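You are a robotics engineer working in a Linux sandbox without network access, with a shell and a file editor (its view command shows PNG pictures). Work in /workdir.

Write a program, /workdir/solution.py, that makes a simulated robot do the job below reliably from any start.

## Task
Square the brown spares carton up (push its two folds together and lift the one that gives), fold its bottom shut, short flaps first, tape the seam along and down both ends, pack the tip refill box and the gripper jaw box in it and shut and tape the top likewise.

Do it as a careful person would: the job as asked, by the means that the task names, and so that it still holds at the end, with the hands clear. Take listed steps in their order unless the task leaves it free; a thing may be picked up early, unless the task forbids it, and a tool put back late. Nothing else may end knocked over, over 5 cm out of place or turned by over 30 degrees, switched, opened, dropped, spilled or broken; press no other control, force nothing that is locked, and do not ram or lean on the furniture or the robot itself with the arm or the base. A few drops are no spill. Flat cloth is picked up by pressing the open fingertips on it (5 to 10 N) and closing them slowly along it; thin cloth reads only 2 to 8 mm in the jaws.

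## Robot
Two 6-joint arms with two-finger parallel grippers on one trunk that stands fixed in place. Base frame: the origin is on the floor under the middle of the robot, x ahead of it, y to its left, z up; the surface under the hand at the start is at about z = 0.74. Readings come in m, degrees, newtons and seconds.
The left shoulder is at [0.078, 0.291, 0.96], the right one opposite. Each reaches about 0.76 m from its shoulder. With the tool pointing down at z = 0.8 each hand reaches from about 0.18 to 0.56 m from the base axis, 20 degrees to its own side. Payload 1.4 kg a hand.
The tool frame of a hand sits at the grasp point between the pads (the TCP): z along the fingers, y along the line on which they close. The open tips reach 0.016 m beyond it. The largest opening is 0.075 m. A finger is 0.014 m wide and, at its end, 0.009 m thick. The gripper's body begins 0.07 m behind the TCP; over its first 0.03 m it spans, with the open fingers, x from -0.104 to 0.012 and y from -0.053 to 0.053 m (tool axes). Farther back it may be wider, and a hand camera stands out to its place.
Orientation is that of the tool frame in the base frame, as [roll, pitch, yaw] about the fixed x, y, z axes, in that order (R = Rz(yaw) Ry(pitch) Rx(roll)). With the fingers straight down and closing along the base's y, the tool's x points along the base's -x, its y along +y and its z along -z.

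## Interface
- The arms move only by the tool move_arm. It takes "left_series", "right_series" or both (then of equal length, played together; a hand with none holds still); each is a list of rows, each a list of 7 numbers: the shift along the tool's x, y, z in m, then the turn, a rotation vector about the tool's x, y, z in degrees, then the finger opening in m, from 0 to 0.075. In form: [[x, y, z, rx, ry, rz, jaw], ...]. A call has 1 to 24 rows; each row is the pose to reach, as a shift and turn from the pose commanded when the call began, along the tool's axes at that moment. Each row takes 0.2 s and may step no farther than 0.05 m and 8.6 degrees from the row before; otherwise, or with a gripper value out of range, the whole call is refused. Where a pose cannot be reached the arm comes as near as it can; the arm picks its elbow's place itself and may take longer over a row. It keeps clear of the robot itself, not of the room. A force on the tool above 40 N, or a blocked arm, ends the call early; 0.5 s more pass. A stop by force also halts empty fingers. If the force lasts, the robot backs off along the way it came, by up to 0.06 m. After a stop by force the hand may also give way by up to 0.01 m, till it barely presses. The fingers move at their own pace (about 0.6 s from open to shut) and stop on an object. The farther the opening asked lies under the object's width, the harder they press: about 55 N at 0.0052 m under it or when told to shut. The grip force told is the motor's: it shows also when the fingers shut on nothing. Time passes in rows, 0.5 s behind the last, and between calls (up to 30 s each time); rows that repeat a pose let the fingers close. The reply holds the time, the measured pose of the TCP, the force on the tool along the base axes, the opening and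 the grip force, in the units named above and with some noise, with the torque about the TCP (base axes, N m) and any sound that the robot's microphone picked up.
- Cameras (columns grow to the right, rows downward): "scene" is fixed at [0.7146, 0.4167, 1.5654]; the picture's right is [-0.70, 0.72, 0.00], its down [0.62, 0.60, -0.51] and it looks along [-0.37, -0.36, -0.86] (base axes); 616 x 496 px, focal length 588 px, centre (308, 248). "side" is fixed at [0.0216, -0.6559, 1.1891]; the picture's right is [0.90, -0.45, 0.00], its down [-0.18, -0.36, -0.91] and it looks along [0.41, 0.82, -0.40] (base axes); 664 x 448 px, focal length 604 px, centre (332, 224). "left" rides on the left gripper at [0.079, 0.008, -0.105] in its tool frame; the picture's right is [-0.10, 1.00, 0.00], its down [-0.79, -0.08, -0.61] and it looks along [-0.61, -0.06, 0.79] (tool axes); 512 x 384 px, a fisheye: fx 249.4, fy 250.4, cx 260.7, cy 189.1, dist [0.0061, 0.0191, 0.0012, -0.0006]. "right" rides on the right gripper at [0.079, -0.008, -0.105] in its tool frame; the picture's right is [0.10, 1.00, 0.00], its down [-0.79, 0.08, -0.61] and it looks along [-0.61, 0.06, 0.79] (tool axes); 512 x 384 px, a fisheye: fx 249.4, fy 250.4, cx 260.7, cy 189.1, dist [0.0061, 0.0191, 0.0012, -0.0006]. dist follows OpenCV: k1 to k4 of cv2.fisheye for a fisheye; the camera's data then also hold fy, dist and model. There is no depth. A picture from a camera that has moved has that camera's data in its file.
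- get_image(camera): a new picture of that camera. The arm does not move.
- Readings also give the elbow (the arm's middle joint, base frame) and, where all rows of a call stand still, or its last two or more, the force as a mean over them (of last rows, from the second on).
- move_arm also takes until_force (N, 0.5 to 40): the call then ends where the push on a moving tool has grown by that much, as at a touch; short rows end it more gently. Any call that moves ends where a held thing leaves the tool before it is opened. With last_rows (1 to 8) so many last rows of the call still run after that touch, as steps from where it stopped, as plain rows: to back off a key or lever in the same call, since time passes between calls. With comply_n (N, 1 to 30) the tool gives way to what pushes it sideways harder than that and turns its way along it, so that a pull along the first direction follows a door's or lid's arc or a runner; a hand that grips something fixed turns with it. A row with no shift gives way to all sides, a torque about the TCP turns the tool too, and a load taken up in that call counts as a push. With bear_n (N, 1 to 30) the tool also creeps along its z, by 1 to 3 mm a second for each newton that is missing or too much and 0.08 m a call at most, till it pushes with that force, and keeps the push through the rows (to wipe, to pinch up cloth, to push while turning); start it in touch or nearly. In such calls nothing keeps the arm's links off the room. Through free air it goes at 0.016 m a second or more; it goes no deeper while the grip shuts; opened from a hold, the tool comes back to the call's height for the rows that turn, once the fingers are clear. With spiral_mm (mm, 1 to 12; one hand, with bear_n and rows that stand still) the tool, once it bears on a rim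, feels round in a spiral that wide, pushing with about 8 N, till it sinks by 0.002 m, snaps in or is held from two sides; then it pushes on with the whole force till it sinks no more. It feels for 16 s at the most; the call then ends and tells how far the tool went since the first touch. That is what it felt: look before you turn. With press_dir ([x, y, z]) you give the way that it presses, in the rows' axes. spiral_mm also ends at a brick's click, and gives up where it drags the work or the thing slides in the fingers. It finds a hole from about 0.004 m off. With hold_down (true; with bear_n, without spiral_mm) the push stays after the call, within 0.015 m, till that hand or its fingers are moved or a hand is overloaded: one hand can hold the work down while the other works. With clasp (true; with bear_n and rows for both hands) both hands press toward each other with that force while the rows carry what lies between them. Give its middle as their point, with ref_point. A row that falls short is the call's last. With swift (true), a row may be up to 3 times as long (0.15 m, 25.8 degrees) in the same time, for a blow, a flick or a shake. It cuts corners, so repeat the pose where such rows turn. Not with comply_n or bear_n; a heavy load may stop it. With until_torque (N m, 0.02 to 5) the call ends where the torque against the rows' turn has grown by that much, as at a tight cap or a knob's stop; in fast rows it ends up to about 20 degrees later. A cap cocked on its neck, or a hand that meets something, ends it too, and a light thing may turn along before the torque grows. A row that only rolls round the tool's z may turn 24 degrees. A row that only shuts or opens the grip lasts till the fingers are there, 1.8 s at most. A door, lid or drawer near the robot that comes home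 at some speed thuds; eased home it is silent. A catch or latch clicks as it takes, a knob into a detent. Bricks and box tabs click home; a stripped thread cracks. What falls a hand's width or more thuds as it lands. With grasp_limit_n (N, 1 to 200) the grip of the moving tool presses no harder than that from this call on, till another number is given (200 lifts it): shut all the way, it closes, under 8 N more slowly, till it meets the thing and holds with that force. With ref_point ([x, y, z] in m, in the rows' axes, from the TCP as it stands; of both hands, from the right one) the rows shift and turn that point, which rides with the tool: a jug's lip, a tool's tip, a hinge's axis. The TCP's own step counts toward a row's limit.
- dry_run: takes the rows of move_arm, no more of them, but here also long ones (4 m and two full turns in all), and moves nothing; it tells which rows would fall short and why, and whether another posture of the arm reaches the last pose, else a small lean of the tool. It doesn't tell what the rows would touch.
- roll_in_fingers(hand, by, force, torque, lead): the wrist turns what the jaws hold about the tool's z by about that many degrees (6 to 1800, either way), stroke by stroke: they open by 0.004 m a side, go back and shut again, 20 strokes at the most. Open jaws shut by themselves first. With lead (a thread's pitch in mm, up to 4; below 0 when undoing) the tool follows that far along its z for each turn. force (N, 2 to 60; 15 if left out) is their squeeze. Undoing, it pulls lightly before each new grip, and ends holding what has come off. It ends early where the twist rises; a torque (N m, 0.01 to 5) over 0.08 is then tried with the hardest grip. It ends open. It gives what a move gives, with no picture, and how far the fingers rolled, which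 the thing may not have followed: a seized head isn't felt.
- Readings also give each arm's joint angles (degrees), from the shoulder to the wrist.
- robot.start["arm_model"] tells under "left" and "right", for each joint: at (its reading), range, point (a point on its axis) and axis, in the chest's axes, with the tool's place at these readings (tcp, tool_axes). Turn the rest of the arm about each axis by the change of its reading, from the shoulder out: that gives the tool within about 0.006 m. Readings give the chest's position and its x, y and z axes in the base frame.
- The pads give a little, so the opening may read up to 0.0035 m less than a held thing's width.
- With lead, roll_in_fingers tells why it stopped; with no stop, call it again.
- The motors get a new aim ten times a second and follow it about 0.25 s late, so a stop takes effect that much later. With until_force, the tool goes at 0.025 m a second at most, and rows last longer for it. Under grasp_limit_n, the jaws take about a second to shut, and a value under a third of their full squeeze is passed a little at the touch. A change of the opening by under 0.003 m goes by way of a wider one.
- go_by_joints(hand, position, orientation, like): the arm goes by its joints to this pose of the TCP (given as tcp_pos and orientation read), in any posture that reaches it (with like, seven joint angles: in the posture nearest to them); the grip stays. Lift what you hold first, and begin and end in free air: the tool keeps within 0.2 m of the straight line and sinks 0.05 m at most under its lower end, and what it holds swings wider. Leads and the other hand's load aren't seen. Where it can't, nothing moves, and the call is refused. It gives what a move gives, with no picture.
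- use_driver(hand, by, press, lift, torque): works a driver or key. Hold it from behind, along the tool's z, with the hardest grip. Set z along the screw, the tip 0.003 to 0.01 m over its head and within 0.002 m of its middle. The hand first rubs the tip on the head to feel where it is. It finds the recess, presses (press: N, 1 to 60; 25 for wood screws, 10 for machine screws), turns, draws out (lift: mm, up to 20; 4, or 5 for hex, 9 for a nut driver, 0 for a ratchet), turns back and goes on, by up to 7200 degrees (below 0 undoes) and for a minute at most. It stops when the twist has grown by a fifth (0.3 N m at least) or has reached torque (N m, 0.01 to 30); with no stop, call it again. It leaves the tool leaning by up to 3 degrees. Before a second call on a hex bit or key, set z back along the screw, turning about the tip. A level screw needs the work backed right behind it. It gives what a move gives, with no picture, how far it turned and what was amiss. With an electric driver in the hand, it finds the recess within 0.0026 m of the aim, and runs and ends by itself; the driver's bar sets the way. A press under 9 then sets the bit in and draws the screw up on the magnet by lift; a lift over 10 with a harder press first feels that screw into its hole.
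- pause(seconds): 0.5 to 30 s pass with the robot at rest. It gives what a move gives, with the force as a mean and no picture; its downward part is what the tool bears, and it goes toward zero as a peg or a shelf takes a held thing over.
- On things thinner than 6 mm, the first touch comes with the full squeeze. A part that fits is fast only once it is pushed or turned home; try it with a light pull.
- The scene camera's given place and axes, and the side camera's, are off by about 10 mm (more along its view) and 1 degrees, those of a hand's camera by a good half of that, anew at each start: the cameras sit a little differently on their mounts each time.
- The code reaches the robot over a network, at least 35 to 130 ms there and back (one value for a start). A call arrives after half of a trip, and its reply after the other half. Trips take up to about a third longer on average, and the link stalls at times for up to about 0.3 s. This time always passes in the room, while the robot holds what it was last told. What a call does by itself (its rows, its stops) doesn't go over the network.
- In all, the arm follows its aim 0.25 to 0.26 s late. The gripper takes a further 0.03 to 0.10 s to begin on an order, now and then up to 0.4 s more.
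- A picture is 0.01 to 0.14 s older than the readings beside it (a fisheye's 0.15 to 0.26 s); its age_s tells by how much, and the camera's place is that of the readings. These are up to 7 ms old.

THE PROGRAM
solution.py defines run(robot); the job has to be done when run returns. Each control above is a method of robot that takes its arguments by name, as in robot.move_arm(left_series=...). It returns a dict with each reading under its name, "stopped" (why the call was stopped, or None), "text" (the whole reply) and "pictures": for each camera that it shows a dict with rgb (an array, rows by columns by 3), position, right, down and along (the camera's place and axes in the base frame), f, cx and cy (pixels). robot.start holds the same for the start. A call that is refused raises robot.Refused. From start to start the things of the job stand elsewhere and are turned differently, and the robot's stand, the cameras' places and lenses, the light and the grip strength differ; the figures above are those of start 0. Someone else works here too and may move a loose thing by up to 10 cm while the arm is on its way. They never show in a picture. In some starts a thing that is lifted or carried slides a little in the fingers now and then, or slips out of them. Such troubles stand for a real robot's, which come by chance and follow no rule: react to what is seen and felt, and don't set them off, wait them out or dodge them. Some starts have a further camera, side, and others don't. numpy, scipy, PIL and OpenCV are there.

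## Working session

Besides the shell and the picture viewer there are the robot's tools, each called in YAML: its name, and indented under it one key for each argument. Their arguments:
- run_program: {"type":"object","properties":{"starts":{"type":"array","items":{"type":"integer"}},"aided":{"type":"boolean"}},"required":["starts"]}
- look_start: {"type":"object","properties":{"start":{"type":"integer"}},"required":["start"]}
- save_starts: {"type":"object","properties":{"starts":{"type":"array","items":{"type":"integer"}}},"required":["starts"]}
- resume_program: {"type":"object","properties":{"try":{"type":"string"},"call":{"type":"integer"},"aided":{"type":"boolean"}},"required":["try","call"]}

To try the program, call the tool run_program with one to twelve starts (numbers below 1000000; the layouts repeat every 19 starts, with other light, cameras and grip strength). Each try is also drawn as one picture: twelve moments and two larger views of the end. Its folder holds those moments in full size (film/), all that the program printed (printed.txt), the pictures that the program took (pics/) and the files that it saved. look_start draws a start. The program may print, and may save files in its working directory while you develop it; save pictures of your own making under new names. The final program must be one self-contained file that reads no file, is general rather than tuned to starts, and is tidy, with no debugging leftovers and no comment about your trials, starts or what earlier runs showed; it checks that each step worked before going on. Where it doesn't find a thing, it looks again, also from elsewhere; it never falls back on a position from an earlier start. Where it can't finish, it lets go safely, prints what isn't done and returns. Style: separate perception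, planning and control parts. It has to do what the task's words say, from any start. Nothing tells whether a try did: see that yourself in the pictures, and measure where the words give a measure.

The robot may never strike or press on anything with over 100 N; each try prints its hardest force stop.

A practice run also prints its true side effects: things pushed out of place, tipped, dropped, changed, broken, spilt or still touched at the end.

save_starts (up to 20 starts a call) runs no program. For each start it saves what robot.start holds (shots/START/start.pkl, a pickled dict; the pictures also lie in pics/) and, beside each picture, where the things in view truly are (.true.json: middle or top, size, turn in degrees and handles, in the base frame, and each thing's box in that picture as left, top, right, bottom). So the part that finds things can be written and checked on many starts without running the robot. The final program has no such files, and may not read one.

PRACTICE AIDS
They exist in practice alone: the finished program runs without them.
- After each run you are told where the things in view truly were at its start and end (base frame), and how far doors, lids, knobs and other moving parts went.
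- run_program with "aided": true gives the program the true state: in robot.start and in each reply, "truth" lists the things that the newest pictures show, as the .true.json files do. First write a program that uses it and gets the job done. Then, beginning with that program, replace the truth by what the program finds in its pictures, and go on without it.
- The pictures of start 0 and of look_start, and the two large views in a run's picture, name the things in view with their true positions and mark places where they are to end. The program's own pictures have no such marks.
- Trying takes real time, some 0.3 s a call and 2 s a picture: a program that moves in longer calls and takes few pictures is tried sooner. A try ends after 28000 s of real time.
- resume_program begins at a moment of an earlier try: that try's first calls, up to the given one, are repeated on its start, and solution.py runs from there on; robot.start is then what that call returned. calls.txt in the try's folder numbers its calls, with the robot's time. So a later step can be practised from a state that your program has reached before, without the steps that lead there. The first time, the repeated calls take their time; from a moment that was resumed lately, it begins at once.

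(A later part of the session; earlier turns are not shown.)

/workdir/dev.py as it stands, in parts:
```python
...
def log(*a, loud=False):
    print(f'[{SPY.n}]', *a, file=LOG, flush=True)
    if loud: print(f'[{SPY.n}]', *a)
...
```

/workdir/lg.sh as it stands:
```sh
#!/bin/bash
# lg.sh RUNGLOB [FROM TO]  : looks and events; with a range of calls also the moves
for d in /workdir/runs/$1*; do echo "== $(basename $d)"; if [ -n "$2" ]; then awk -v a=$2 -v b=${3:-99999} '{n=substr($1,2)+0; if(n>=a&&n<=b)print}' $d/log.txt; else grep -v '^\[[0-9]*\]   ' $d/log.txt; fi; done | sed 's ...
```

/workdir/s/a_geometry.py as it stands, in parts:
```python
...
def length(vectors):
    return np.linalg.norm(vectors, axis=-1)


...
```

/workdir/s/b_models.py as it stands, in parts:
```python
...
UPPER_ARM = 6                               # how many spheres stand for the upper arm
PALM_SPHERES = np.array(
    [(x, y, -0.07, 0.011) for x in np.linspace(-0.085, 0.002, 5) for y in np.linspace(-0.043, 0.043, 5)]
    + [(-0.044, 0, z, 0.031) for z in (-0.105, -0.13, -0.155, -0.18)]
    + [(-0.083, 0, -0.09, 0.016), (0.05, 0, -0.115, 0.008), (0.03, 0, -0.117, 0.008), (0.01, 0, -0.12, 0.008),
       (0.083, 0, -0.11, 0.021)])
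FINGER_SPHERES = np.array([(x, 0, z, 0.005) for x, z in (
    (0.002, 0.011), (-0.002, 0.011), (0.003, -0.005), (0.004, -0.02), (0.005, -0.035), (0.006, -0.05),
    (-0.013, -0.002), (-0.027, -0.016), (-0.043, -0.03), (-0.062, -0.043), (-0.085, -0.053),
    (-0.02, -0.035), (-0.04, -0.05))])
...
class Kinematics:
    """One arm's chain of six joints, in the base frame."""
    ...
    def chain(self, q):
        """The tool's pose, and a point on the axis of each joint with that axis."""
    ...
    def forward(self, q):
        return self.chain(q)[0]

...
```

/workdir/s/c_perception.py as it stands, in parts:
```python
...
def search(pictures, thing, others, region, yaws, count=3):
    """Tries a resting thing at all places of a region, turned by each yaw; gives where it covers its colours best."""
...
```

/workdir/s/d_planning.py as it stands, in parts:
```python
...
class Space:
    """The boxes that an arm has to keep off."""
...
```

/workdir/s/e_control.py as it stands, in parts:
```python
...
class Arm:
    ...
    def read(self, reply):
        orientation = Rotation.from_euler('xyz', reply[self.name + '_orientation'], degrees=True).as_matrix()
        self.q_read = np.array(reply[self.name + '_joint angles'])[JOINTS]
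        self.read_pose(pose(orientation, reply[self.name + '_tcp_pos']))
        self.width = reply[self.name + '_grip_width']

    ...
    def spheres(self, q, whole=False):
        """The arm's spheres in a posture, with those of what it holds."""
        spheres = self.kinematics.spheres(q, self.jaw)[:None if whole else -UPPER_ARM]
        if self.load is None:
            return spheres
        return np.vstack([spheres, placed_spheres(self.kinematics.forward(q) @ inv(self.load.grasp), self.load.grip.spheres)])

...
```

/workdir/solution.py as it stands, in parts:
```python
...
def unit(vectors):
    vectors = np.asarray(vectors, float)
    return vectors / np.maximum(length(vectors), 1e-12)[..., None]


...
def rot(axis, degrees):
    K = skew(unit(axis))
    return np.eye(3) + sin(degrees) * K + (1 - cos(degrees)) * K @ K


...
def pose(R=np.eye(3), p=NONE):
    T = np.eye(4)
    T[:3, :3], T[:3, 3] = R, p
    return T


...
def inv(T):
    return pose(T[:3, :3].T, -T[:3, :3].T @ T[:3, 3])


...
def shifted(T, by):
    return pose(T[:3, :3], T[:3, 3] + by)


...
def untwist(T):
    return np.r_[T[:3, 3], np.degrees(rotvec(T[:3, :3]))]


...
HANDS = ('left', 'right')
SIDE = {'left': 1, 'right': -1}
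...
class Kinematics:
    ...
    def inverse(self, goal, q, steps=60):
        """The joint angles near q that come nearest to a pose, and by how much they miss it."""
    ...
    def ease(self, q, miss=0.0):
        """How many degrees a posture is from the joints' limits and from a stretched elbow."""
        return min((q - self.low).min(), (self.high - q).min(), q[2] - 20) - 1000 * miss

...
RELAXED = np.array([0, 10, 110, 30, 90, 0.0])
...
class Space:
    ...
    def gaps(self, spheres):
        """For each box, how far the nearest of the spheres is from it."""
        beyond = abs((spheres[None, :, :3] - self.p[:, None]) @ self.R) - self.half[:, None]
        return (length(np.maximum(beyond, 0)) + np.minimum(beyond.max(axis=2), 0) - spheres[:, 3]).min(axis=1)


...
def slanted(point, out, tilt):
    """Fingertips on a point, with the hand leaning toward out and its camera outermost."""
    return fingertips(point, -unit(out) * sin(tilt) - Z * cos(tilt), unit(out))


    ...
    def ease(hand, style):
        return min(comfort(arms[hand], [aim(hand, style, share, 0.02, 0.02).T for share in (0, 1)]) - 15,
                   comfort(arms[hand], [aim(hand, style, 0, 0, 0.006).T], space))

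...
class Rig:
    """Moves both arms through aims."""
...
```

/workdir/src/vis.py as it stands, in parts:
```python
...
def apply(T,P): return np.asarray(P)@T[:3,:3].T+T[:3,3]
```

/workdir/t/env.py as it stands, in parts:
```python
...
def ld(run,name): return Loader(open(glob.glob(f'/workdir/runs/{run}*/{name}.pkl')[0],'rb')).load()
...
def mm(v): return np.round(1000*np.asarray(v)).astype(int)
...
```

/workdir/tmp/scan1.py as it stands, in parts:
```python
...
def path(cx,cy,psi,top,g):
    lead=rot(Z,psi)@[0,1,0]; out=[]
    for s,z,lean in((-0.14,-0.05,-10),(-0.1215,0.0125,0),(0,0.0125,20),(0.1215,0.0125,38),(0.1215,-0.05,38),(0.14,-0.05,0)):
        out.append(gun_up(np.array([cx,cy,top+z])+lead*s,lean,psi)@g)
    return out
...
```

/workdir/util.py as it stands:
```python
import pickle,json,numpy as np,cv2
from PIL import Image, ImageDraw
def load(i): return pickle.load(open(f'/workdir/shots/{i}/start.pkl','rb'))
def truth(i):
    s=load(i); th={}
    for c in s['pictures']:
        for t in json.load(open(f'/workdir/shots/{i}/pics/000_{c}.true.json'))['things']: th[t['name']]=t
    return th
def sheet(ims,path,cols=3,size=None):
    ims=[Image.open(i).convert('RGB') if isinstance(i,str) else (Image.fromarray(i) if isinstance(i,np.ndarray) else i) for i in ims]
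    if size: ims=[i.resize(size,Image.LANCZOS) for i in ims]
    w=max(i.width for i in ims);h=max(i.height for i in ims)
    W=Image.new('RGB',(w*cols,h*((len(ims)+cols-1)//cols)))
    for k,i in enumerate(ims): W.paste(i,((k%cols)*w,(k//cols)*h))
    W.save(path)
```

```bash
cd /workdir; W=400 ./lg.sh 062_start6 | sed 's/<[a-z_]*:[0-9]*//' | sed -n '6,40p' | cut -c1-170; W=400 ./lg.sh 062_start6 60 400 | grep -i "reach" | head -4 | cut -c1-350
```

```text
[53] calib lllllllllLrrrrrrrrrR [0.9 0.2 -0.4 -3.4 -1.1 0.9] [-0.9 0.3 -0.2 -1. 1.6 -1.9] [0. 0. 0. 0. 0. 0.] [3.4 2.2 6.8 -0.2 -0. 0. ] [-6.1 -0.7 -5. -0.1 0.5 -0.2] err
[53] STEP find the other things 94s cpu 20
[63] L4 find:62 leaflet lost 6s [700 0 741] y-90 err [22 -69 0] 9.1
[64] L5 find:62 leaflet lost 7s [700 0 741] y-90 err [22 -69 0] 9.1
[65] L6 find:62 leaflet lost 7s [700 0 741] y-90 err [22 -69 0] 9.1
[66] L7 find:62 leaflet lost 8s [700 0 741] y-90 err [22 -69 0] 9.1
[66] L8 find:62 tape gun seen 205/247 s4.0 5s [255 -438 769] y-1 err [2 -5 0] 0.3
[66] L9 find:62 tip refill box seen 130/149 s3.9 3s [480 459 761] y-59 err [-1 7 0] 0.5
[66] L10 find:62 gripper jaw box seen 101/154 s3.8 3s [455 -182 758] y-22 err [0 -6 0] 0.5
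[66] STEP square the carton up 113s cpu 63
[69] L11 confirm:72 gripper jaw box seen 52/66 s3.4 0s [453 -180 758] y158 err [-2 -4 0] 0.1
[87] L12 find:62 gripper jaw box seen 85/85 s3.6 3s [466 -363 758] y158 err [-1 -6 0] 0.5
[90] L13 confirm:72 tape gun seen 104/125 s3.4 0s [251 -436 769] y-1 err [-1 -3 0] 0.0
[106] L14 find:62 tape gun seen 109/115 s3.5 0s [253 -600 769] y-1 err [-1 -5 0] 0.4
[114] L15 confirm:72 carton seen 186/190 s2.1 0s [313 53 746] y-103 up0.0 w2 0,0,0,0 0,0,0,0 err [0 -1 0] 0.4
[124] L16 find:62 carton seen 290/290 s2.3 1s [348 5 746] y-93 up0.0 w2 0,0,0,0 0,0,0,0 err [0 3 0] 0.4
[134] L17 confirm:72 carton seen 229/241 s2.2 0s [346 1 746] y-93 up0.0 w2 0,0,0,0 0,0,0,0 err [-1 -1 0] 0.4
[162] L18 find:62 carton seen 357/366 s2.3 2s [351 92 814] y-94 up0.0 w89 0,0,0,0 0,0,0,0 err [0 1 0] 0.1 truew89 0,-0,0,0 0,-0,0,0
[162] STEP stand it on its top 292s cpu 76
[174] L19 confirm:72 carton seen 169/212 s2.5 0s [353 91 814] y-93 up0.0 w89 0,0,0,0 0,0,0,0 err [1 1 0] 0.6 truew89 0,-0,0,0 0,-0,0,0
[193] L20 find:62 carton seen 244/273 s3.1 1s [326 116 805] y-76 up0.0 w61 0,0,0,0 0,0,0,0 err [-2 4 0] 0.4 truew61 1,-0,0,0 1,-0,2,2
[205] L21 confirm:72 carton seen 150/224 s2.4 0s [328 111 803] y-77 up0.0 w58 0,0,0,0 0,0,0,0 err [0 -1 -1] 0.8 truew61 1,-0,0,0 1,-0,2,2
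[224] L22 find:62 carton seen 241/249 s2.7 1s [319 134 812] y-78 up0.0 w78 0,0,0,0 0,0,0,0 err [-3 3 0] 0.3 truew78 1,-0,0,0 1,-0,2,1
[237] L23 confirm:72 carton seen 138/184 s2.6 0s [314 133 812] y-78 up0.0 w77 0,0,0,0 0,0,0,0 err [-7 1 0] 0.4 truew78 1,-0,0,0 1,-0,2,1
[256] L24 find:62 carton seen 258/270 s2.7 1s [310 158 813] y-79 up0.0 w80 0,0,0,0 0,0,0,0 err [-4 3 0] 0.2 truew81 1,-0,0,0 1,-0,2,1
[268] L25 confirm:72 carton seen 119/177 s3.3 0s [313 154 813] y-79 up0.0 w80 0,0,0,0 0,0,0,0 err [0 -1 0] 0.1 truew81 1,-0,0,0 1,-0,2,1
[272] INTERRUPTED roll:383 a pose was out of reach
[277] route lack right 21 view:51
[282] L26 find:62 carton seen 261/275 s2.7 1s [312 157 813] y-79 up0.0 w80 0,0,0,0 0,0,0,0 err [-1 2 0] 0.2 truew81 1,-0,0,0 1,-0,2,1
[294] L27 confirm:72 carton seen 121/176 s2.9 0s [309 154 813] y-79 up0.0 w80 0,0,0,0 0,0,0,0 err [-4 -1 0] 0.3 truew81 1,-0,0,0 1,-0,2,1
[298] INTERRUPTED roll:383 a pose was out of reach
[303] route lack right 19 view:51
[308] L28 find:62 carton seen 260/276 s2.7 1s [312 158 813] y-79 up0.0 w80 0,0,0,0 0,0,0,0 err [-2 3 0] 0.0 truew81 1,-0,0,0 1,-0,2,1
[320] L29 confirm:72 carton seen 117/181 s3.0 0s [317 154 813] y-80 up0.0 w80 0,0,0,0 0,0,0,0 err [4 -1 0] 0.7 truew81 1,-0,0,0 1,-0,2,1
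[324] INTERRUPTED roll:383 a pose was out of reach
[119] view:51<find:61 r e[31 15 6] w0 F[2 1 1] right hand out of reach, approached as far as the arm can: row 11 (row 11: the arm would meet the robot's body; short by 0.005 m and 2.0 degrees) 
[169] approach:254<roll:380 l e[-2 -1 -1] w0 F[0 -1 -1] r e[2 -4 -6] w0 F[0 0 2] right hand out of reach, approached as far as the arm can: row 1 (row 1: the arm would meet the robot's body; short by 0.005 m and 2.0 degrees) 
[170] approach:254<roll:380 l e[-2 -1 -1] w0 F[0 -1 -1] r e[2 -4 -5] w0 F[0 0 0] right hand out of reach, approached as far as the arm can: row 1 (row 1: the arm would meet the robot's body; short by 0.005 m and 2.0 degrees) 
[171] approach:254<roll:380 l e[-2 -1 0] w0 F[0 0 -1] r e[2 -4 -5] w0 F[1 -1 1] right hand out of reach, approached as far as the arm can: row 1 (row 1: the arm would meet the robot's body; short by 0.005 m and 2.0 degrees) 
```

```bash
cd /workdir; W=500 ./lg.sh 062_start6 163 193 | sed 's/<[a-z_]*:[0-9]*//; s/hand out of reach, approached as far as the arm can: row [0-9]* (row/OOR(/g; s/the arm would meet the//g' | grep -v view: | cut -c1-230;  W=500 ./lg.sh 062_start5 155 178 | sed 's/<[a-z_]*:[0-9]*//; s/hand out of reach, approached as far as the arm can: row [0-9]* (row/OOR(/g; s/the arm would meet the//g' | grep -v view: | cut -c1-230
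```

```text
== 062_start6
[164] approach:253 l e[-3 -2 -3] w0 F[0 0 0] 
[166] approach:253 r e[2 -4 -6] w0 F[0 1 2] 
[169] approach:254 l e[-2 -1 -1] w0 F[0 -1 -1] r e[2 -4 -6] w0 F[0 0 2] right OOR( 1:  robot's body; short by 0.005 m and 2.0 degrees) 
[170] approach:254 l e[-2 -1 -1] w0 F[0 -1 -1] r e[2 -4 -5] w0 F[0 0 0] right OOR( 1:  robot's body; short by 0.005 m and 2.0 degrees) 
[171] approach:254 l e[-2 -1 0] w0 F[0 0 -1] r e[2 -4 -5] w0 F[1 -1 1] right OOR( 1:  robot's body; short by 0.005 m and 2.0 degrees) 
[174] L19 confirm:72 carton seen 169/212 s2.5 0s [353 91 814] y-93 up0.0 w89 0,0,0,0 0,0,0,0 err [1 1 0] 0.6 truew89 0,-0,0,0 0,-0,0,0
[175] roll:382 l e[-8 -4 -2] w0 F[0 1 0] r e[7 -10 -15] w0 F[-1 0 1] 
[176] roll:383 l e[1 -1 -1] w0 F[-1 0 -1] r e[8 0 -1] w0 F[1 1 2] 
[177] roll:383 r e[1 1 -2] w0 F[0 1 0] right OOR( 1:  robot's body; short by 0.006 m and 3.0 degrees) 
[178] roll:383 r e[2 2 -1] w0 F[1 0 1] right OOR( 1:  robot's body; short by 0.007 m and 3.0 degrees) 
[179] roll:384 l e[-6 -5 0] w0 F[0 3 -2] r e[7 -1 -18] w0 F[0 -4 0] | [349 88 812] y-94 r89 p-1 w70 0,-0,0,0
[181] roll:385 l e[8 -16 16] w0 F[-2 0 1] r e[11 27 10] w0 F[-2 1 -1] | [332 73 806] y-81 r-90 p-0 w117 4,-0,0,0
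[182] roll:386 l e[3 -11 9] w0 F[2 -1 1] r e[17 14 10] w0 F[1 0 0] | [331 73 796] y-79 r90 p-0 w49 1,-0,0,0
[183] roll:387 l e[1 -2 6] w0 F[-2 -1 2] r e[18 11 13] w0 F[-2 1 0] | [332 101 797] y-76 r89 p-0 w49 1,-0,0,0
[193] L20 find:62 carton seen 244/273 s3.1 1s [326 116 805] y-76 up0.0 w61 0,0,0,0 0,0,0,0 err [-2 4 0] 0.4 truew61 1,-0,0,0 1,-0,2,2
== 062_start5
[155] approach:253 l e[-5 -1 -4] w0 F[0 0 0] 
[157] approach:253 r e[-1 -2 -3] w0 F[-1 0 1] 
[158] approach:254 l e[0 0 0] w0 F[0 0 0] r e[0 -1 -2] w0 F[-1 -1 0] 
[159] approach:254 r e[2 0 0] w0 F[-1 1 -1] 
[160] approach:254 r e[-1 0 -1] w0 F[-1 0 -1] 
[163] L16 confirm:72 carton seen 128/148 s2.4 1s [348 85 814] y-91 up0.0 w89 0,0,0,0 0,0,0,0 err [0 1 0] 0.6 truew89 0,-0,0,0 0,0,0,0
[164] roll:382 l e[-9 -3 -2] w0 F[-1 0 1] r e[-3 -2 -7] w0 F[-1 0 0] 
[165] roll:383 l e[-1 -2 0] w0 F[0 -1 -1] r e[5 1 3] w0 F[1 -1 -1] 
[166] roll:383 r e[2 0 1] w0 F[1 0 -1] 
[167] roll:383 r e[-2 0 -2] w0 F[0 -1 -3] 
[168] roll:384 l e[-3 0 -2] w0 F[1 7 0] r e[4 0 3] w0 F[-2 -7 2] | [352 85 814] y-93 r-90 p-0 w92 0,0,0,0
[170] roll:385 l e[-2 2 -6] w0 F[-2 7 0] r e[1 0 -3] w0 F[-2 -6 -1] | [357 0 891] y-89 r1 p3 w88 0,-0,0,0
[171] roll:386 l e[-2 1 -4] w0 F[1 2 0] r e[-1 -3 -4] w0 F[-2 -2 0] | [357 -2 868] y-89 r1 p3 w88 0,-0,0,0
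[172] roll:387 l e[0 1 1] w0 F[-2 0 1] r e[1 0 0] w0 F[-3 0 1] | [357 -2 861] y-90 r0 p0 w87 0,-0,0,0
```

```bash
cd /workdir; cat > t/reach.py <<'E'
exec(open('/workdir/t/env.py').read())
rows=[]
for d in sorted(glob.glob('/workdir/runs/06[0-9]*')+glob.glob('/workdir/runs/059*')):
    if not os.path.exists(d+'/moves.pkl'): continue
    M=ld(d.split('/')[-1],'moves'); L={}
    for l in open(d+'/log.txt'):
        m=re.match(r'\[(\d+)\]   ',l)
        if m: L[int(m.group(1))]=l
    q={}
    for m in M:
        q[m['h']]=m['q']
        l=L.get(m['n'],''); h=m['h']
        if len(q)<2: continue
        why=re.findall(h+r' hand out of reach.*?\(row \d+: (.*?);',l); why=why[0] if why else ''
        S={k:K[k].spheres(q[k],0.03) for k in K}
        g=Space([]); b=abs((S[h][None,:,:3]-g.p[:,None])@g.R)-g.half[:,None]; G=(length(np.maximum(b,0))-S[h][:,3])[:2,:-UPPER_ARM]
        A=length(S['left'][:,None,:3]-S['right'][None,:,:3])-S['left'][:,3:]-S['right'][:,3]
        rows.append((d[-10:],m['n'],h,m['w'].split('<')[0],why,mm(G.min(1)),G.argmin(1),mm(A.min()),np.unravel_index(A.argmin(),A.shape)))
print(len(S['left']),len(FINGER_SPHERES)*2,len(PALM_SPHERES))
for r in rows:
    if 'body' in r[4]: print(*r[:4],'B',*r[5:7])
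print()
for r in rows:
    if 'other' in r[4]: print(*r[:4],'A',r[7],*r[8])
print(set(r[4] for r in rows))
print('free')
for r in sorted([r for r in rows if not r[4]],key=lambda r:r[5][0])[:8]: print(*r[:4],*r[5:7])
for r in sorted([r for r in rows if not r[4]],key=lambda r:r[7])[:12]: print(*r[:4],r[7],*r[8])
E
python3 t/reach.py | awk 'NR<12 || NR%2==0 || /^\{|free/' | head -75
```

```text
79 26 34
062_start5 301 right tape:580 B [85  2] [59 54]
062_start5 371 right tape:580 B [56 -1] [50 54]
062_start5 444 right tape:580 B [74 -1] [59 54]
062_start5 517 right tape:580 B [52 -2] [50 54]
062_start6 119 right view:51 B [ 87 219] [ 0 50]
062_start6 169 right approach:254 B [ 13 190] [59 59]
062_start6 170 right approach:254 B [ 13 190] [59 59]
062_start6 171 right approach:254 B [ 13 190] [59 59]
062_start6 177 right roll:383 B [ 13 189] [59 59]
062_start6 178 right roll:383 B [ 14 190] [59 59]
062_start6 195 left approach:253 B [ 81 199] [59 72]
062_start6 206 left roll:382 B [ 48 250] [50 72]
062_start6 208 left roll:383 B [ 46 250] [50 72]
062_start6 226 left approach:253 B [ -3 267] [59 72]
062_start6 233 left approach:254 B [  0 271] [59 72]
062_start6 239 left roll:383 B [  1 271] [59 72]
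062_start6 241 left roll:383 B [  1 271] [59 72]
062_start6 263 left approach:254 B [ -5 295] [59 72]
062_start6 265 left approach:254 B [ -5 294] [59 72]
062_start6 284 left approach:253 B [ -3 293] [59 72]
062_start6 290 left approach:254 B [ -5 293] [59 72]
062_start6 295 left roll:382 B [ -4 293] [59 72]
062_start6 315 left approach:254 B [ -5 294] [59 72]
062_start6 317 left approach:254 B [ -5 294] [59 72]
062_start6 336 left approach:253 B [ -4 294] [59 72]
062_start6 342 left approach:254 B [ -5 295] [59 72]
062_start6 348 left roll:382 B [ -5 294] [59 72]
062_start6 350 left roll:383 B [ -5 295] [59 72]
062_start6 369 left approach:253 B [110 230] [59 72]
062_start6 398 left approach:253 B [137 220] [59 46]
062_start6 439 left roll:382 B [ 11 223] [59 59]
062_start8 331 right tape:580 B [64 17] [59 64]

062_start3 126 right pick:132 A 24 23 65
062_start3 139 left view:51 A 25 26 63
062_start3 156 right back_off:208 A 20 26 63
062_start3 162 right pick:132 A 22 26 63
062_start3 181 right back_off:208 A 20 26 64
062_start5 296 right tape:571 A 24 73 14
062_start5 298 right tape:576 A 19 73 14
062_start5 300 right tape:576 A 19 73 14
062_start5 370 right tape:576 A 48 73 14
062_start5 441 right tape:576 A 36 73 14
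062_start5 443 right tape:576 A 36 73 14
062_start5 516 right tape:576 A 47 73 14
062_start5 591 right tape:576 A 48 73 14
062_start5 664 right tape:576 A 32 73 14
062_start5 666 right tape:576 A 32 73 14
062_start5 668 left tape:581 A 35 73 14
062_start8 329 right tape:576 A 16 73 14
062_start8 402 right tape:576 A 29 73 14
062_start8 454 right view:51 A -5 5 30
062_start8 471 right pick:135 A 2 61 73
062_start8 487 right pick:135 A 8 61 73
{'', 'joint 6 at its end (1 is at the shoulder)', 'joint 4 at its end (1 is at the shoulder)', "the arm would meet the robot's body", 'the arm would meet the other arm'}
free
062_start6 272 left roll:383 [ -5 294] [59 72]
062_start6 300 left back_off:205 [ -5 294] [59 72]
062_start6 326 left back_off:205 [ -5 295] [59 72]
062_start6 232 left approach:254 [  0 270] [59 72]
062_start3 201 left back_off:205 -13 29 77
062_start3 191 right pick:132 -11 29 77
062_start8 463 right pick:132 -7 61 73
062_start3 183 left view:51 1 55 77
062_start8 476 right back_off:205 2 61 73
062_start8 465 left back_off:205 4 61 73
```

```bash
cd /workdir; cat > tmp/dry.py <<'E'

import pickle, time
def run(robot):
    rig=Rig(robot); A=rig.arms; rng=np.random.default_rng(5); out=[]; sp=Space([]); t0=time.time()
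    def rows(h,poses,jaw): return [[*untwist(inv(A[h].commanded)@T).tolist(),jaw] for T in poses]
    def sample(h,lo,hi,tmax):
        while True:
            p=rng.uniform(lo,hi)*[1,SIDE[h],1]; az=rng.uniform(-130,170); tilt=rng.uniform(0,tmax)
            o=rot(Z,SIDE[h]*(90+az*0.7))@X
            T=slanted(p,o,tilt)@pose(rot(Z,rng.uniform(-180,180))); q,m=A[h].kinematics.inverse(T,RELAXED,25)
            if A[h].kinematics.ease(q,m)>8: return T,q
    def path(h,T,q,d):
        P,Q=[],[]
        for k in range(24):
            G=shifted(T,d*0.005*k); q,m=A[h].kinematics.inverse(G,q,10)
            if A[h].kinematics.ease(q,m)<3: break
            P.append(G); Q.append(q)
        return P,Q
    while len(out)<1500 and time.time()-t0<1100:
        jaw={h:float(rng.choice([0,0.022,0.075])) for h in HANDS}
        if len(out)%5<2:
            T,q=sample('right',[0.1,-0.15,0.76],[0.45,0.5,1.1],95); S=A['right'].kinematics.spheres(q,jaw['right'])[:-UPPER_ARM-3]; g=sp.gaps(S)[:2]; i=g.argmin()
            if not 0.06<g[i]<0.1: continue
            rel=S[:,:3]-sp.p[i]; v=np.clip(rel,-sp.half[i],sp.half[i])-rel; d=unit(v[(length(v)-S[:,3]).argmin()])
            TL=slanted([0.3,0.55,1.05],Y,10); ql=A['left'].kinematics.inverse(TL,RELAXED)[0]
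        else:
            T,q=sample('right',[0.2,-0.12,0.78],[0.5,0.2,1.15],95); TL,ql=sample('left',[0.2,-0.12,0.78],[0.5,0.2,1.15],75)
            S=A['right'].kinematics.spheres(q,jaw['right']); L=A['left'].kinematics.spheres(ql,jaw['left']); D=length(S[:,None,:3]-L[None,:,:3])-S[:,3:]-L[:,3]
            if not 0.06<D.min()<0.1 or min(sp.gaps(S[:-9])[:2].min(),sp.gaps(L[:-9])[:2].min())<0.06: continue
            i,j=np.unravel_index(D.argmin(),D.shape); d=unit(L[j,:3]-S[i,:3])
        P,Q=path('right',T,q,d)
        if len(P)<16: continue
        try: r=robot.dry_run(left_series=rows('left',[TL]*len(P),jaw['left']),right_series=rows('right',P,jaw['right']))
        except robot.Refused as e: r={'text':'REFUSED '+str(e)}
        out.append((ql,np.array(Q),jaw,r['text']))
        if len(out)<4: print(r['text'][:500],time.time()-t0)
        if len(out)%50==0: pickle.dump((robot.start['arm_model'],robot.start['chest position'],out),open('dry.pkl','wb'))
    print(len(out))
E
cat s/[a-e]_*.py tmp/dry.py > solution.py
```

```text
(no output)
```

run_program:
  starts: [0]

```text
start 0: the program ran to its end; ended at 491 s after 853 calls; force stops 0; side effects: none; picture: runs/063_start0/film.png
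truly, at the start (base frame, m): brown spares carton middle [0.37, 0.056, 0.742], turned -118.0 degrees; tip refill box middle [0.371, 0.332, 0.761], turned 128.0 degrees; brown spares carton inside top [0.331, 0.076, 0.814], turned -118.0 degrees; gripper jaw box middle [0.51, -0.242, 0.758], turned 130.0 degrees; brown spares carton back wall middle [0.305, -0.068, 0.75], turned to 178.0 degrees (shut 90.0, open 0.0); brown spares carton right wall middle [0.289, -0.099, 0.744], turned to 2.0 degrees (shut 90.0, open 0.0); brown spares carton back top flap middle [0.382, -0.108, 0.75], turned to 0.0 degrees (shut 90.0, open 0.0); brown spares carton right top flap middle [0.362, -0.137, 0.744], turned to -0.0 degrees (shut 90.0, open 0.0); brown spares carton back bottom flap middle [0.229, -0.028, 0.75], turned to 0.0 degrees (shut 90.0, open 0.0); brown spares carton left bottom flap middle [0.314, 0.125, 0.748], turned to 0.0 degrees (shut 90.0, open 0.0); brown spares carton front top flap middle [0.447, 0.016, 0.742], turned to 0.0 degrees (shut 90.0, open 0.0); brown spares carton front bottom flap middle [0.294, 0.096, 0.742], turned to 0.0 degrees (shut 90.0, open 0.0); brown spares carton left wall middle [0.387, 0.087, 0.748], turned to 2.0 degrees (shut 90.0, open 0.0); brown spares carton left top flap middle [0.46, 0.049, 0.748], turned to 0.0 degrees (shut 90.0, open 0.0); blue tape gun middle [0.33, -0.329, 0.769], turned -82.0 degrees; leaflet middle [0.697, 0.065, 0.873], turned -77.0 degrees
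truly, at the end (base frame, m): brown spares carton middle [0.37, 0.056, 0.742], turned -118.0 degrees; tip refill box middle [0.371, 0.332, 0.761], turned 128.0 degrees; brown spares carton inside top [0.331, 0.076, 0.814], turned -118.0 degrees; gripper jaw box middle [0.51, -0.242, 0.758], turned 130.0 degrees; brown spares carton back wall middle [0.305, -0.068, 0.75], turned to 178.0 degrees (shut 90.0, open 0.0); brown spares carton right wall middle [0.289, -0.099, 0.744], turned to 2.0 degrees (shut 90.0, open 0.0); brown spares carton back top flap middle [0.382, -0.108, 0.75], turned to 0.0 degrees (shut 90.0, open 0.0); brown spares carton right top flap middle [0.362, -0.137, 0.744], turned to -0.0 degrees (shut 90.0, open 0.0); brown spares carton back bottom flap middle [0.229, -0.028, 0.75], turned to 0.0 degrees (shut 90.0, open 0.0); brown spares carton left bottom flap middle [0.314, 0.125, 0.748], turned to 0.0 degrees (shut 90.0, open 0.0); brown spares carton front top flap middle [0.447, 0.016, 0.742], turned to 0.0 degrees (shut 90.0, open 0.0); brown spares carton front bottom flap middle [0.294, 0.096, 0.742], turned to 0.0 degrees (shut 90.0, open 0.0); brown spares carton left wall middle [0.387, 0.087, 0.748], turned to 2.0 degrees (shut 90.0, open 0.0); brown spares carton left top flap middle [0.46, 0.049, 0.748], turned to 0.0 degrees (shut 90.0, open 0.0); blue tape gun middle [0.33, -0.329, 0.769], turned -82.0 degrees; leaflet middle [0.697, 0.065, 0.873], turned -77.0 degrees
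truly, parts that move: brown spares carton back wall turns from 90 (shut) to 0 (open) degrees: 178 at the start, 178 to 178 on the way, 178 at the end; brown spares carton right wall turns from 90 (shut) to 0 (open) degrees: 2 at the start, 2 to 2 on the way, 2 at the end; brown spares carton back top flap turns from 90 (shut) to 0 (open) degrees: 0 at the start, 0 to 0 on the way, 0 at the end; brown spares carton right top flap turns from 90 (shut) to 0 (open) degrees: -0 at the start, -0 to -0 on the way, -0 at the end; brown spares carton back bottom flap turns from 90 (shut) to 0 (open) degrees: 0 at the start, 0 to 0 on the way, 0 at the end; brown spares carton left bottom flap turns from 90 (shut) to 0 (open) degrees: 0 at the start, 0 to 0 on the way, 0 at the end; brown spares carton front top flap turns from 90 (shut) to 0 (open) degrees: 0 at the start, 0 to 0 on the way, 0 at the end; brown spares carton front bottom flap turns from 90 (shut) to 0 (open) degrees: 0 at the start, 0 to 0 on the way, 0 at the end
left hand would fall short: row 1, 2, 3, 4, 5, 6, 7, 8, 9, 10, 11, 12, 13, 14, 15, 16, 17, 18, 19, 20, 21, 22, 23, 24 (row 1: joint 4 at its end (1 is at the shoulder); short by 0.174 m and 41.0 degrees; no clear posture reaches the last pose from here)
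right hand would fall short: row 18, 19, 20, 21, 22, 23, 24 (row 18: the arm would meet the robot's body; short by 0.006 m and 0.0 degrees; no clear posture reaches the last pose from here) 1.0715961456298828
left hand would fall short: row 1, 2, 3, 4, 5, 6, 7, 8, 9, 10, 11, 12, 13, 14, 15, 16, 17, 18, 19, 20, 21, 22, 23, 24 (row 1: joint 4 at its end (1 is at the shoulder); short by 0.172 m and 41.0 degrees; no clear posture reaches the last pose from here)
right hand would fall short: row 14, 15, 16, 17, 18, 19, 20, 21, 22, 23, 24 (row 14: the arm would meet the robot's body; short by 0.007 m and 0.0 degrees; no clear posture reaches the last pose from here; it does with the tool turned by [-18.0,  2.505972385406494
every row is in reach 4.246518850326538
853
```

```bash
cd /workdir; export OMP_NUM_THREADS=1; cat > t/dry.py <<'E'
exec(open('/workdir/t/env.py').read())
am,ch,out=pickle.load(open('/workdir/runs/063_start0/dry.pkl','rb'))
K={h:Kinematics(am[h],np.array(ch)) for h in HANDS}
B,A,FB,FA=[],[],[],[]
from collections import Counter; C=Counter()
for n,(ql,Q,jaw,t) in enumerate(out):
    m=re.search(r'right hand would fall short: row [\d, ]+\(row (\d+): (.*?); short by ([\d.]+)',t); lf='left hand' in t and n%5>=2 and not re.search(r'left hand would fall short: row (?!1,)',t)
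    C[n%5<2,m and (m.group(2)[:30],m.group(1)=='1'),lf]+=1
    if lf: continue
    if not m: (FB if n%5<2 else FA).append((ql,Q[-1],jaw)); continue
    k=int(m.group(1))-1
    if k==0: continue
    s=np.clip(k-float(m.group(3))/0.005,0,k); q=np.array([np.interp(s,range(len(Q)),Q[:,j]) for j in range(6)])
    if 'body' in m.group(2): B.append((ql,q,jaw))
    elif 'other' in m.group(2) and n%5>=2: A.append((ql,q,jaw))
if __name__=='__main__':
  for k,v in C.items(): print(k,v)
  names=['fing']*26+['palm']*25+['cyl']*4+['lump','br','br','br','cam']+['w5a','w5b','w5c','w4','w4','w45']+['fore']*7+['elbow']+['upper']*5
  sp=Space([]); R={}
  for ql,q,jaw in B:
    S=K['right'].spheres(q,jaw['right'])[:-9]; G=(length(np.maximum(abs(S[None,:,:3]-sp.p[:,None])-sp.half[:,None],0))-S[:,3])[:2]; i,j=np.unravel_index(G.argmin(),G.shape); R.setdefault((i,names[j]),[]).append(G.min())
  for k,v in sorted(R.items()): print(k,len(v),mm(np.percentile(v,[0,25,50,75,100])))
  R={}
  for ql,q,jaw in A:
    S=K['right'].spheres(q,jaw['right']); L=K['left'].spheres(ql,jaw['left']); G=length(S[:,None,:3]-L[None,:,:3])-S[:,3:]-L[:,3]; i,j=np.unravel_index(G.argmin(),G.shape); R.setdefault(tuple(sorted((names[i],names[j]))),[]).append(G.min())
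  for k,v in sorted(R.items()):
    if len(v)>3: print(k,len(v),mm(np.percentile(v,[0,25,50,75,100])))
E
python3 t/dry.py
```

```text
(True, ("the arm would meet the robot's", False), False) 311
(False, None, False) 220
(False, ('the arm would meet the other a', False), False) 256
(True, None, False) 16
(False, ('the arm would meet the other a', True), False) 28
(False, ('joint 4 at its end (1 is at th', True), False) 1
(False, None, True) 2
(True, ('joint 4 at its end (1 is at th', True), False) 1
(True, ("the arm would meet the robot's", True), False) 12
(False, ('the arm would meet the other a', True), True) 1
(False, ('the arm would meet the other a', False), True) 2
(np.int64(0), 'cam') 73 [-21 -13  -8  -2  19]
(np.int64(0), 'cyl') 4 [-3  1  2  3  6]
(np.int64(0), 'fing') 112 [-5  2  5 17 95]
(np.int64(0), 'palm') 72 [-6  9 13 18 31]
(np.int64(0), 'w4') 7 [ 4  7  9 11 13]
(np.int64(1), 'cam') 5 [-21 -21 -12 -11  -8]
(np.int64(1), 'cyl') 7 [-13 -10   1   3   6]
(np.int64(1), 'fing') 2 [-5 -5 -5 -5 -5]
(np.int64(1), 'lump') 1 [-16 -16 -16 -16 -16]
(np.int64(1), 'palm') 16 [-11  -9  -8  -5   7]
(np.int64(1), 'w4') 6 [-9 -2  1  5  8]
(np.int64(1), 'w5a') 1 [-12 -12 -12 -12 -12]
(np.int64(1), 'w5c') 5 [-22 -22 -22 -12  -6]
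('cam', 'w5b') 12 [-8 -8 -6  0 22]
('cyl', 'fing') 6 [-14  19  32  36  54]
('elbow', 'palm') 5 [42 42 56 56 58]
('fing', 'fore') 16 [ 4 15 22 30 43]
('fing', 'lump') 6 [-20   0   3  10  27]
('fing', 'palm') 24 [-15 -11  -8   2  23]
('fing', 'w4') 26 [ 4 17 20 23 44]
('fing', 'w5a') 4 [ 7 12 16 21 28]
('fing', 'w5b') 22 [-3  7 11 14 30]
('fing', 'w5c') 15 [-23 -14  -7  11  15]
('fore', 'palm') 8 [13 18 19 31 37]
('palm', 'palm') 12 [-19 -14 -12 -11   4]
('palm', 'w4') 10 [25 31 34 46 58]
('palm', 'w5b') 15 [10 17 21 24 31]
('palm', 'w5c') 16 [-25 -11  -5  -1  33]
('w4', 'w5b') 5 [17 22 24 25 28]
('w4', 'w5c') 9 [-7 -6 -2  2  4]
('w5b', 'w5c') 9 [-21 -19  -8  -6  20]
```

```bash
cd /workdir; export OMP_NUM_THREADS=1; cat > t/dry2.py <<'E'
__name__='x'; exec(open('/workdir/t/dry.py').read())
def frames(h,qs):
    R=[K[h].chain(q) for q in qs]; return np.array([r[0] for r in R]),np.array([r[1] for r in R]),np.array([r[2] for r in R])
def pack(D): return frames('left',[d[0] for d in D]),frames('right',[d[1] for d in D]),np.array([[d[2][h] for h in HANDS] for d in D])
PA,PB,PFA=pack(A),pack(B),pack(FA)
t=np.linspace(0,1,9)[None,:,None]
def model(x,F,jaw):
    T,P,Ax=F; out=[]
    def tool(p): return (T[:,:3,:3]@np.broadcast_to(p,(len(T),3))[...,None])[...,0]+T[:,:3,3]
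    def cap(a,b,r0,r1=None):
        r=r0+((r0 if r1 is None else r1)-r0)*t; out.append(np.concatenate([a[:,None]+(b-a)[:,None]*t,np.broadcast_to(r,(len(T),9,1))],2))
    cap(tool([x[0],0,x[1]]),tool([x[2],0,x[3]]),x[4],x[5])
    cap(tool([x[6],0,x[7]]),tool([x[8],0,x[9]]),x[10],x[11])
    cap(tool([x[12],0,x[13]]),tool([x[14],0,x[15]]),x[16])
    cap(P[:,3],P[:,4],x[17],x[18]); cap(P[:,2],P[:,3],x[19],x[20]); cap(P[:,1],P[:,2],x[21])
    return np.concatenate(out,1)
def ga(x,D):
    L,R=model(x,D[0],D[2][:,0]),model(x,D[1],D[2][:,1]); G=length(L[:,:,None,:3]-R[:,None,:,:3])-L[:,:,None,3]-R[:,None,:,3]; return G.reshape(len(G),-1)
sp=Space([])
def gb(x,D):
    S=model(x,D[1],D[2][:,1])[:,:38]; h=sp.half[:2]+[[x[22],0,x[23]],[x[24],x[25],0]]
    return (length(np.maximum(abs(S[:,None,:,:3]-sp.p[None,:2,None])-h[None,:,None],0))-S[:,None,:,3]).reshape(len(S),-1)
x0=np.array([-.044,-.18,-.044,-.07,.04,.04, -.044,-.07,0,0,.04,.03, 0,-.11,.08,-.11,.015, .04,.04,.05,.05,.05, 0,0,0,0.])
def res(x): return np.r_[ga(x,PA).min(1),gb(x,PB).min(1),np.minimum(ga(x,PFA).min(1),0),0.02*(x-x0)]*1000
r=least_squares(res,x0,loss='soft_l1',f_scale=2,x_scale=0.01,max_nfev=60); x=r.x; print(mm(x))
print(np.percentile(ga(x,PA).min(1)*1000,[0,5,25,50,75,95,100]),np.percentile(gb(x,PB).min(1)*1000,[0,5,25,50,75,95,100]),np.percentile(ga(x,PFA).min(1)*1000,[0,5,25]))
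print(K['left'].chain(RELAXED)[1].round(3)*1000, 1000*apply(inv(K['left'].forward(RELAXED)),K['left'].chain(RELAXED)[1]))
E
python3 t/dry2.py
```

```text
[ -26 -169  -36  -52  -60   37 -132  -83    8   27    1    1 -103 -367  102 -118    0    0   57   72   68   50   35   26  -12    3]
[-37.5 -20.1  -6.5   4.9  17.5  42.2  65.4] [-40.9 -15.5  -0.9  -0.3   1.3  16.4  69.8] [-40.7 -19.4  -0.3]
[[  60.  300.  919.]
 [  80.  300.  960.]
 [ 126.  300. 1220.]
 [ 368.  300. 1150.]
 [ 439.  300. 1105.]
 [ 423.  300. 1055.]] [[ 338.    -0.1 -194.8]
 [ 300.1   -0.1 -220.2]
 [ 130.5   -0.1 -422.5]
 [ -44.    -0.  -240.3]
 [ -83.5   -0.  -166.3]
 [ -44.    -0.  -131. ]]
```

```bash
cd /workdir; export OMP_NUM_THREADS=1; cat > t/dry3.py <<'E'
__name__='x'; exec(open('/workdir/t/dry.py').read())
names=['fing']*26+['palm']*25+['cyl']*4+['lump','br','br','br','cam']+['w5a','w5b','w5c','w4','w4','w45']+['fore']*7+['elbow']+['upper']*5
sp=Space([]); R={}
for ql,q,jaw in B:
    S=K['right'].spheres(q,0.075)[:-9]; v=np.maximum(abs(S[None,:,:3]-sp.p[:,None])-sp.half[:,None],0); G=(length(v)-S[:,3])[:2]; i,j=np.unravel_index(G.argmin(),G.shape); R.setdefault((int(i),names[j],tuple((v[i,j]>0).astype(int).tolist())),[]).append(G.min())
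    if G.min()>0.04: print(mm(G.min()),names[j],mm(S[j,:3]),q)
for k,v in sorted(R.items()): print(k,len(v),mm(np.percentile(v,[0,25,50,75,100])))
R={}
for ql,q,jaw in A:
    S=K['right'].spheres(q,0.075); L=K['left'].spheres(ql,0.075); G=length(S[:,None,:3]-L[None,:,:3])-S[:,3:]-L[:,3]; i,j=np.unravel_index(G.argmin(),G.shape); R.setdefault(tuple(sorted((names[i],names[j]))),[]).append(G.min())
for k,v in sorted(R.items()):
    if len(v)>3: print(k,len(v),mm(np.percentile(v,[0,25,50,75,100])))
E
python3 t/dry3.py
```

```text
40 fing [ 168 -318  903] [-45.1 -39.4 146.6  62.6  72.   54.8]
52 fing [ 170 -224  915] [ 43.2 -50.6 146.   56.1  90.8  27.1]
41 fing [ 166 -280  904] [-31.7 -28.7 143.8  68.   54.  -81.9]
95 fing [ 177 -248  957] [ -8.3 -43.9 135.5  76.5  85.3 108.7]
51 fing [ 121 -368  914] [-53.4 -28.8 138.1  69.2  88.7  49.7]
64 fing [ 163 -490  905] [-65.3 -31.2 142.7  42.3  69.4 -12.9]
45 fing [ 140 -254  908] [  6.4 -32.3 141.2  70.2  90.5  80.7]
(0, 'cam', (0, 0, 0)) 6 [-21 -21 -21 -21 -21]
(0, 'cam', (0, 0, 1)) 5 [-8 -8 -3  0  1]
(0, 'cam', (1, 0, 0)) 6 [-10  -9  -6   1   9]
(0, 'cam', (1, 0, 1)) 52 [-14 -13  -9  -2   9]
(0, 'cam', (1, 1, 0)) 2 [-20 -17 -14 -11  -9]
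(0, 'cam', (1, 1, 1)) 1 [-7 -7 -7 -7 -7]
(0, 'cyl', (1, 0, 1)) 2 [3 3 4 5 6]
(0, 'cyl', (1, 1, 0)) 1 [-3 -3 -3 -3 -3]
(0, 'cyl', (1, 1, 1)) 1 [2 2 2 2 2]
(0, 'fing', (0, 0, 0)) 3 [-5 -5 -5 -5 -5]
(0, 'fing', (0, 0, 1)) 40 [-4  3  4  5 51]
(0, 'fing', (0, 1, 1)) 1 [64 64 64 64 64]
(0, 'fing', (1, 0, 0)) 30 [-1  3  4  5 19]
(0, 'fing', (1, 0, 1)) 59 [ 1  2  4 14 95]
(0, 'fing', (1, 1, 0)) 4 [-3  7 11 12 14]
(0, 'fing', (1, 1, 1)) 1 [15 15 15 15 15]
(0, 'palm', (1, 0, 0)) 10 [-1  9 10 12 18]
(0, 'palm', (1, 0, 1)) 31 [-6  8 11 13 18]
(0, 'palm', (1, 1, 0)) 2 [4 4 5 6 6]
(0, 'palm', (1, 1, 1)) 4 [ 2  3  6 10 13]
(0, 'w4', (1, 0, 1)) 4 [ 9  9 11 13 13]
(0, 'w4', (1, 1, 1)) 3 [4 5 5 7 8]
(1, 'cam', (0, 0, 0)) 2 [-21 -21 -21 -21 -21]
(1, 'cam', (1, 0, 0)) 3 [-12 -12 -11  -9  -8]
(1, 'cyl', (1, 0, 0)) 4 [-11  -2   3   5   6]
(1, 'cyl', (1, 1, 0)) 3 [-13 -11  -8  -3   2]
(1, 'fing', (0, 0, 0)) 2 [-5 -5 -5 -5 -5]
(1, 'fing', (1, 0, 0)) 1 [-3 -3 -3 -3 -3]
(1, 'lump', (0, 0, 0)) 1 [-16 -16 -16 -16 -16]
(1, 'palm', (0, 0, 0)) 3 [-11 -11 -11 -11 -11]
(1, 'palm', (1, 0, 0)) 2 [-2  0  2  4  7]
(1, 'palm', (1, 1, 0)) 10 [-10  -8  -8  -6  -5]
(1, 'w4', (1, 0, 0)) 4 [-2  0  4  7  8]
(1, 'w4', (1, 1, 0)) 2 [-9 -6 -3 -1  2]
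(1, 'w5a', (1, 1, 0)) 1 [-12 -12 -12 -12 -12]
(1, 'w5c', (0, 0, 0)) 3 [-22 -22 -22 -22 -22]
(1, 'w5c', (1, 0, 0)) 2 [-12 -11  -9  -8  -6]
('cam', 'w5b') 12 [-8 -8 -6  0 22]
('cyl', 'fing') 7 [-17 -11  13  15  19]
('elbow', 'fing') 5 [ 9 21 34 37 48]
('fing', 'fore') 22 [ 3 11 17 28 43]
('fing', 'lump') 7 [-20 -12  -9  -2   9]
('fing', 'palm') 20 [-12  -6   2   7  24]
('fing', 'w4') 30 [12 17 21 25 38]
('fing', 'w45') 9 [ 7 10 21 25 28]
('fing', 'w5a') 6 [ 7 13 16 20 21]
('fing', 'w5b') 25 [ 7 10 13 23 29]
('fing', 'w5c') 12 [-16 -12   0  12  17]
('palm', 'palm') 12 [-19 -14 -12 -11   4]
('palm', 'w4') 4 [25 26 28 31 32]
('palm', 'w5b') 12 [ 7 16 17 20 22]
('palm', 'w5c') 15 [-25 -11  -6  -3   6]
('w4', 'w5b') 4 [17 21 23 24 25]
('w4', 'w5c') 9 [-7 -6 -2  2  4]
('w5b', 'w5c') 9 [-21 -19  -8  -6  20]
```

```bash
cd /workdir; cat > lgs.sh <<'E'
#!/bin/bash
W=600 /workdir/lg.sh "$@" | sed 's/<[a-z_]*:[0-9]*//; s/hand out of reach, approached as far as the arm can: row [0-9, ]*(row/OOR(/g; s/the arm would meet the//g; s/; the commanded pose is now.*//; s/ 0,0,0,0 0,0,0,0//' | cut -c1-${C:-170}
E
chmod +x lgs.sh; ./lgs.sh 062_start8 322 333; ./lgs.sh 062_start8 436 456; grep -n "" runs/062_start8/calls.txt | sed -n '446,453p'; ./lgs.sh 062_start5 826 834;  sed -n 829,835p runs/062_start5/calls.txt; python3 t/unroll.py 062_start8
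```

```text
== 062_start8
[323] tape:568 r e[-4 3 -5] w22 F[2 0 3] heard: rip, rip | [428 -27 861] y-34 r-0 p0 w87 90,95,90,95
[324] tape:569 l e[20 -11 13] w0 F[0 0 0] | [428 -27 861] y-34 r-0 p-0 w87 90,95,90,95
[325] tape:570 l e[20 -4 -6] w0 F[-2 1 10] 
[326] tape:571 r e[6 -5 -5] w22 F[-4 4 -5] heard: rip | [429 -28 861] y-34 r-0 p-0 w87 90,95,90,95
[327] tape:573 r e[5 -5 -4] w22 F[-4 3 -2] heard: rip | [430 -29 861] y-33 r-0 p-0 w87 90,95,90,95
[328] tape:576 r e[4 -5 -2] w22 F[-2 3 -4] | [431 -32 861] y-32 r-0 p-0 w87 90,95,90,95
[329] tape:576 r e[-14 6 -18] w22 F[-2 2 -4] right OOR( 1:  other arm; short by 0.007 m and 2.0 degrees) 
[330] tape:576 r e[-39 23 -30] w22 F[-2 2 -3] right OOR( 1:  other arm; short by 0.007 m and 2.0 degrees) 
[331] tape:580 r e[-7 -1 -47] w22 F[0 -1 -4] right OOR( 11:  robot's body; short by 0.004 m and 1.0 degrees) 
[332] tape:581 l e[6 -2 -12] w0 F[1 -2 -1] | [427 -30 861] y-32 r0 p0 w87 90,95,90,95
[333] tape:582 l e[6 1 0] w0 F[1 0 1] 
== 062_start8
[438] L45 find:62 carton seen 943/992 s1.1 2s [430 -28 862] y-32 up1.0 w87 90,97,90,99 0,0,0,0 err [1 -1 1] 0.7 truew87 90,95,90,95 0,-0,1,0
[438] tape [100. 100. 0.]
[438] INTERRUPTED check_tape:602 the tape did not take everywhere
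[440] back_off:205 l e[-1 3 -4] w0 F[-2 1 -1] r e[-4 0 -1] w47 F[-2 0 -1] 
[441] pick:132 r e[-1 0 -1] w50 F[2 0 -1] 
[443] L46 confirm:72 tape gun seen 135/155 s2.9 0s [333 -606 769] y-3 err [0 -5 0] 0.5
[444] pick:135 r e[-4 -1 -1] w50 F[0 1 0] 
[445] pick:136 r e[0 -2 -2] w50 F[-1 -1 0] 
[446] pick:136 r e[1 -2 1] w50 F[-1 -1 -1] 
[447] pick:136 r e[-2 1 -1] w50 F[-1 0 -1] 
[448] pick:137 r e[1 2 -1] w22 F[0 0 0] 
[449] pick:141 r e[3 3 -1] w22 F[-1 0 -5] 
[450] INTERRUPTED tape:546 stopped in row 15 (right hand): the held thing left the tool
[450] tape:546 r e[0 0 0] w0 F[2 1 0] 
[452] back_off:205 l e[0 0 0] w0 F[0 1 0] r e[-3 -8 -8] w0 F[0 1 0] 
[453] view:51 l e[-5 0 -3] w0 F[-1 4 0] 
[454] view:51 r e[5 -2 -12] w0 F[2 0 1] right OOR( 11:  other arm; short by 0.019 m and 7.0 degrees) 
446:446 739.3 s move_arm
447:447 740.1 s move_arm
448:448 742.7 s move_arm
449:449 743.9 s move_arm
450:450 747.5 s move_arm
451:451 749.1 s pause
452:452 749.9 s move_arm
453:453 754.9 s move_arm
== 062_start5
[826] L86 confirm:72 tip refill box seen 41/41 s3.4 0s [397 338 761] y-178 err [-7 1 0] 0.0
[827] pick:135 l e[-2 3 -1] w75 F[0 1 0] 
[828] pick:136 l e[1 2 -2] w75 F[-1 0 1] 
[829] pick:136 l e[3 0 1] w75 F[-4 -1 0] 
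[830] pick:136 l e[0 -1 1] w75 F[1 0 1] 
[831] pick:137 l e[-2 -2 0] w50 F[0 1 3] 
[832] pick:141 l e[-4 -2 1] w38 F[-1 0 -1] 
[833] INTERRUPTED pack:656 stopped in row 1 (left hand): the held thing left the tool
[833] pack:656 l e[0 0 0] w18 F[1 1 1] 
829 1417.0 s move_arm
830 1417.8 s move_arm
831 1421.2 s move_arm
832 1423.0 s move_arm
833 1424.0 s move_arm
834 1425.5 s pause
835 1426.3 s move_arm
```

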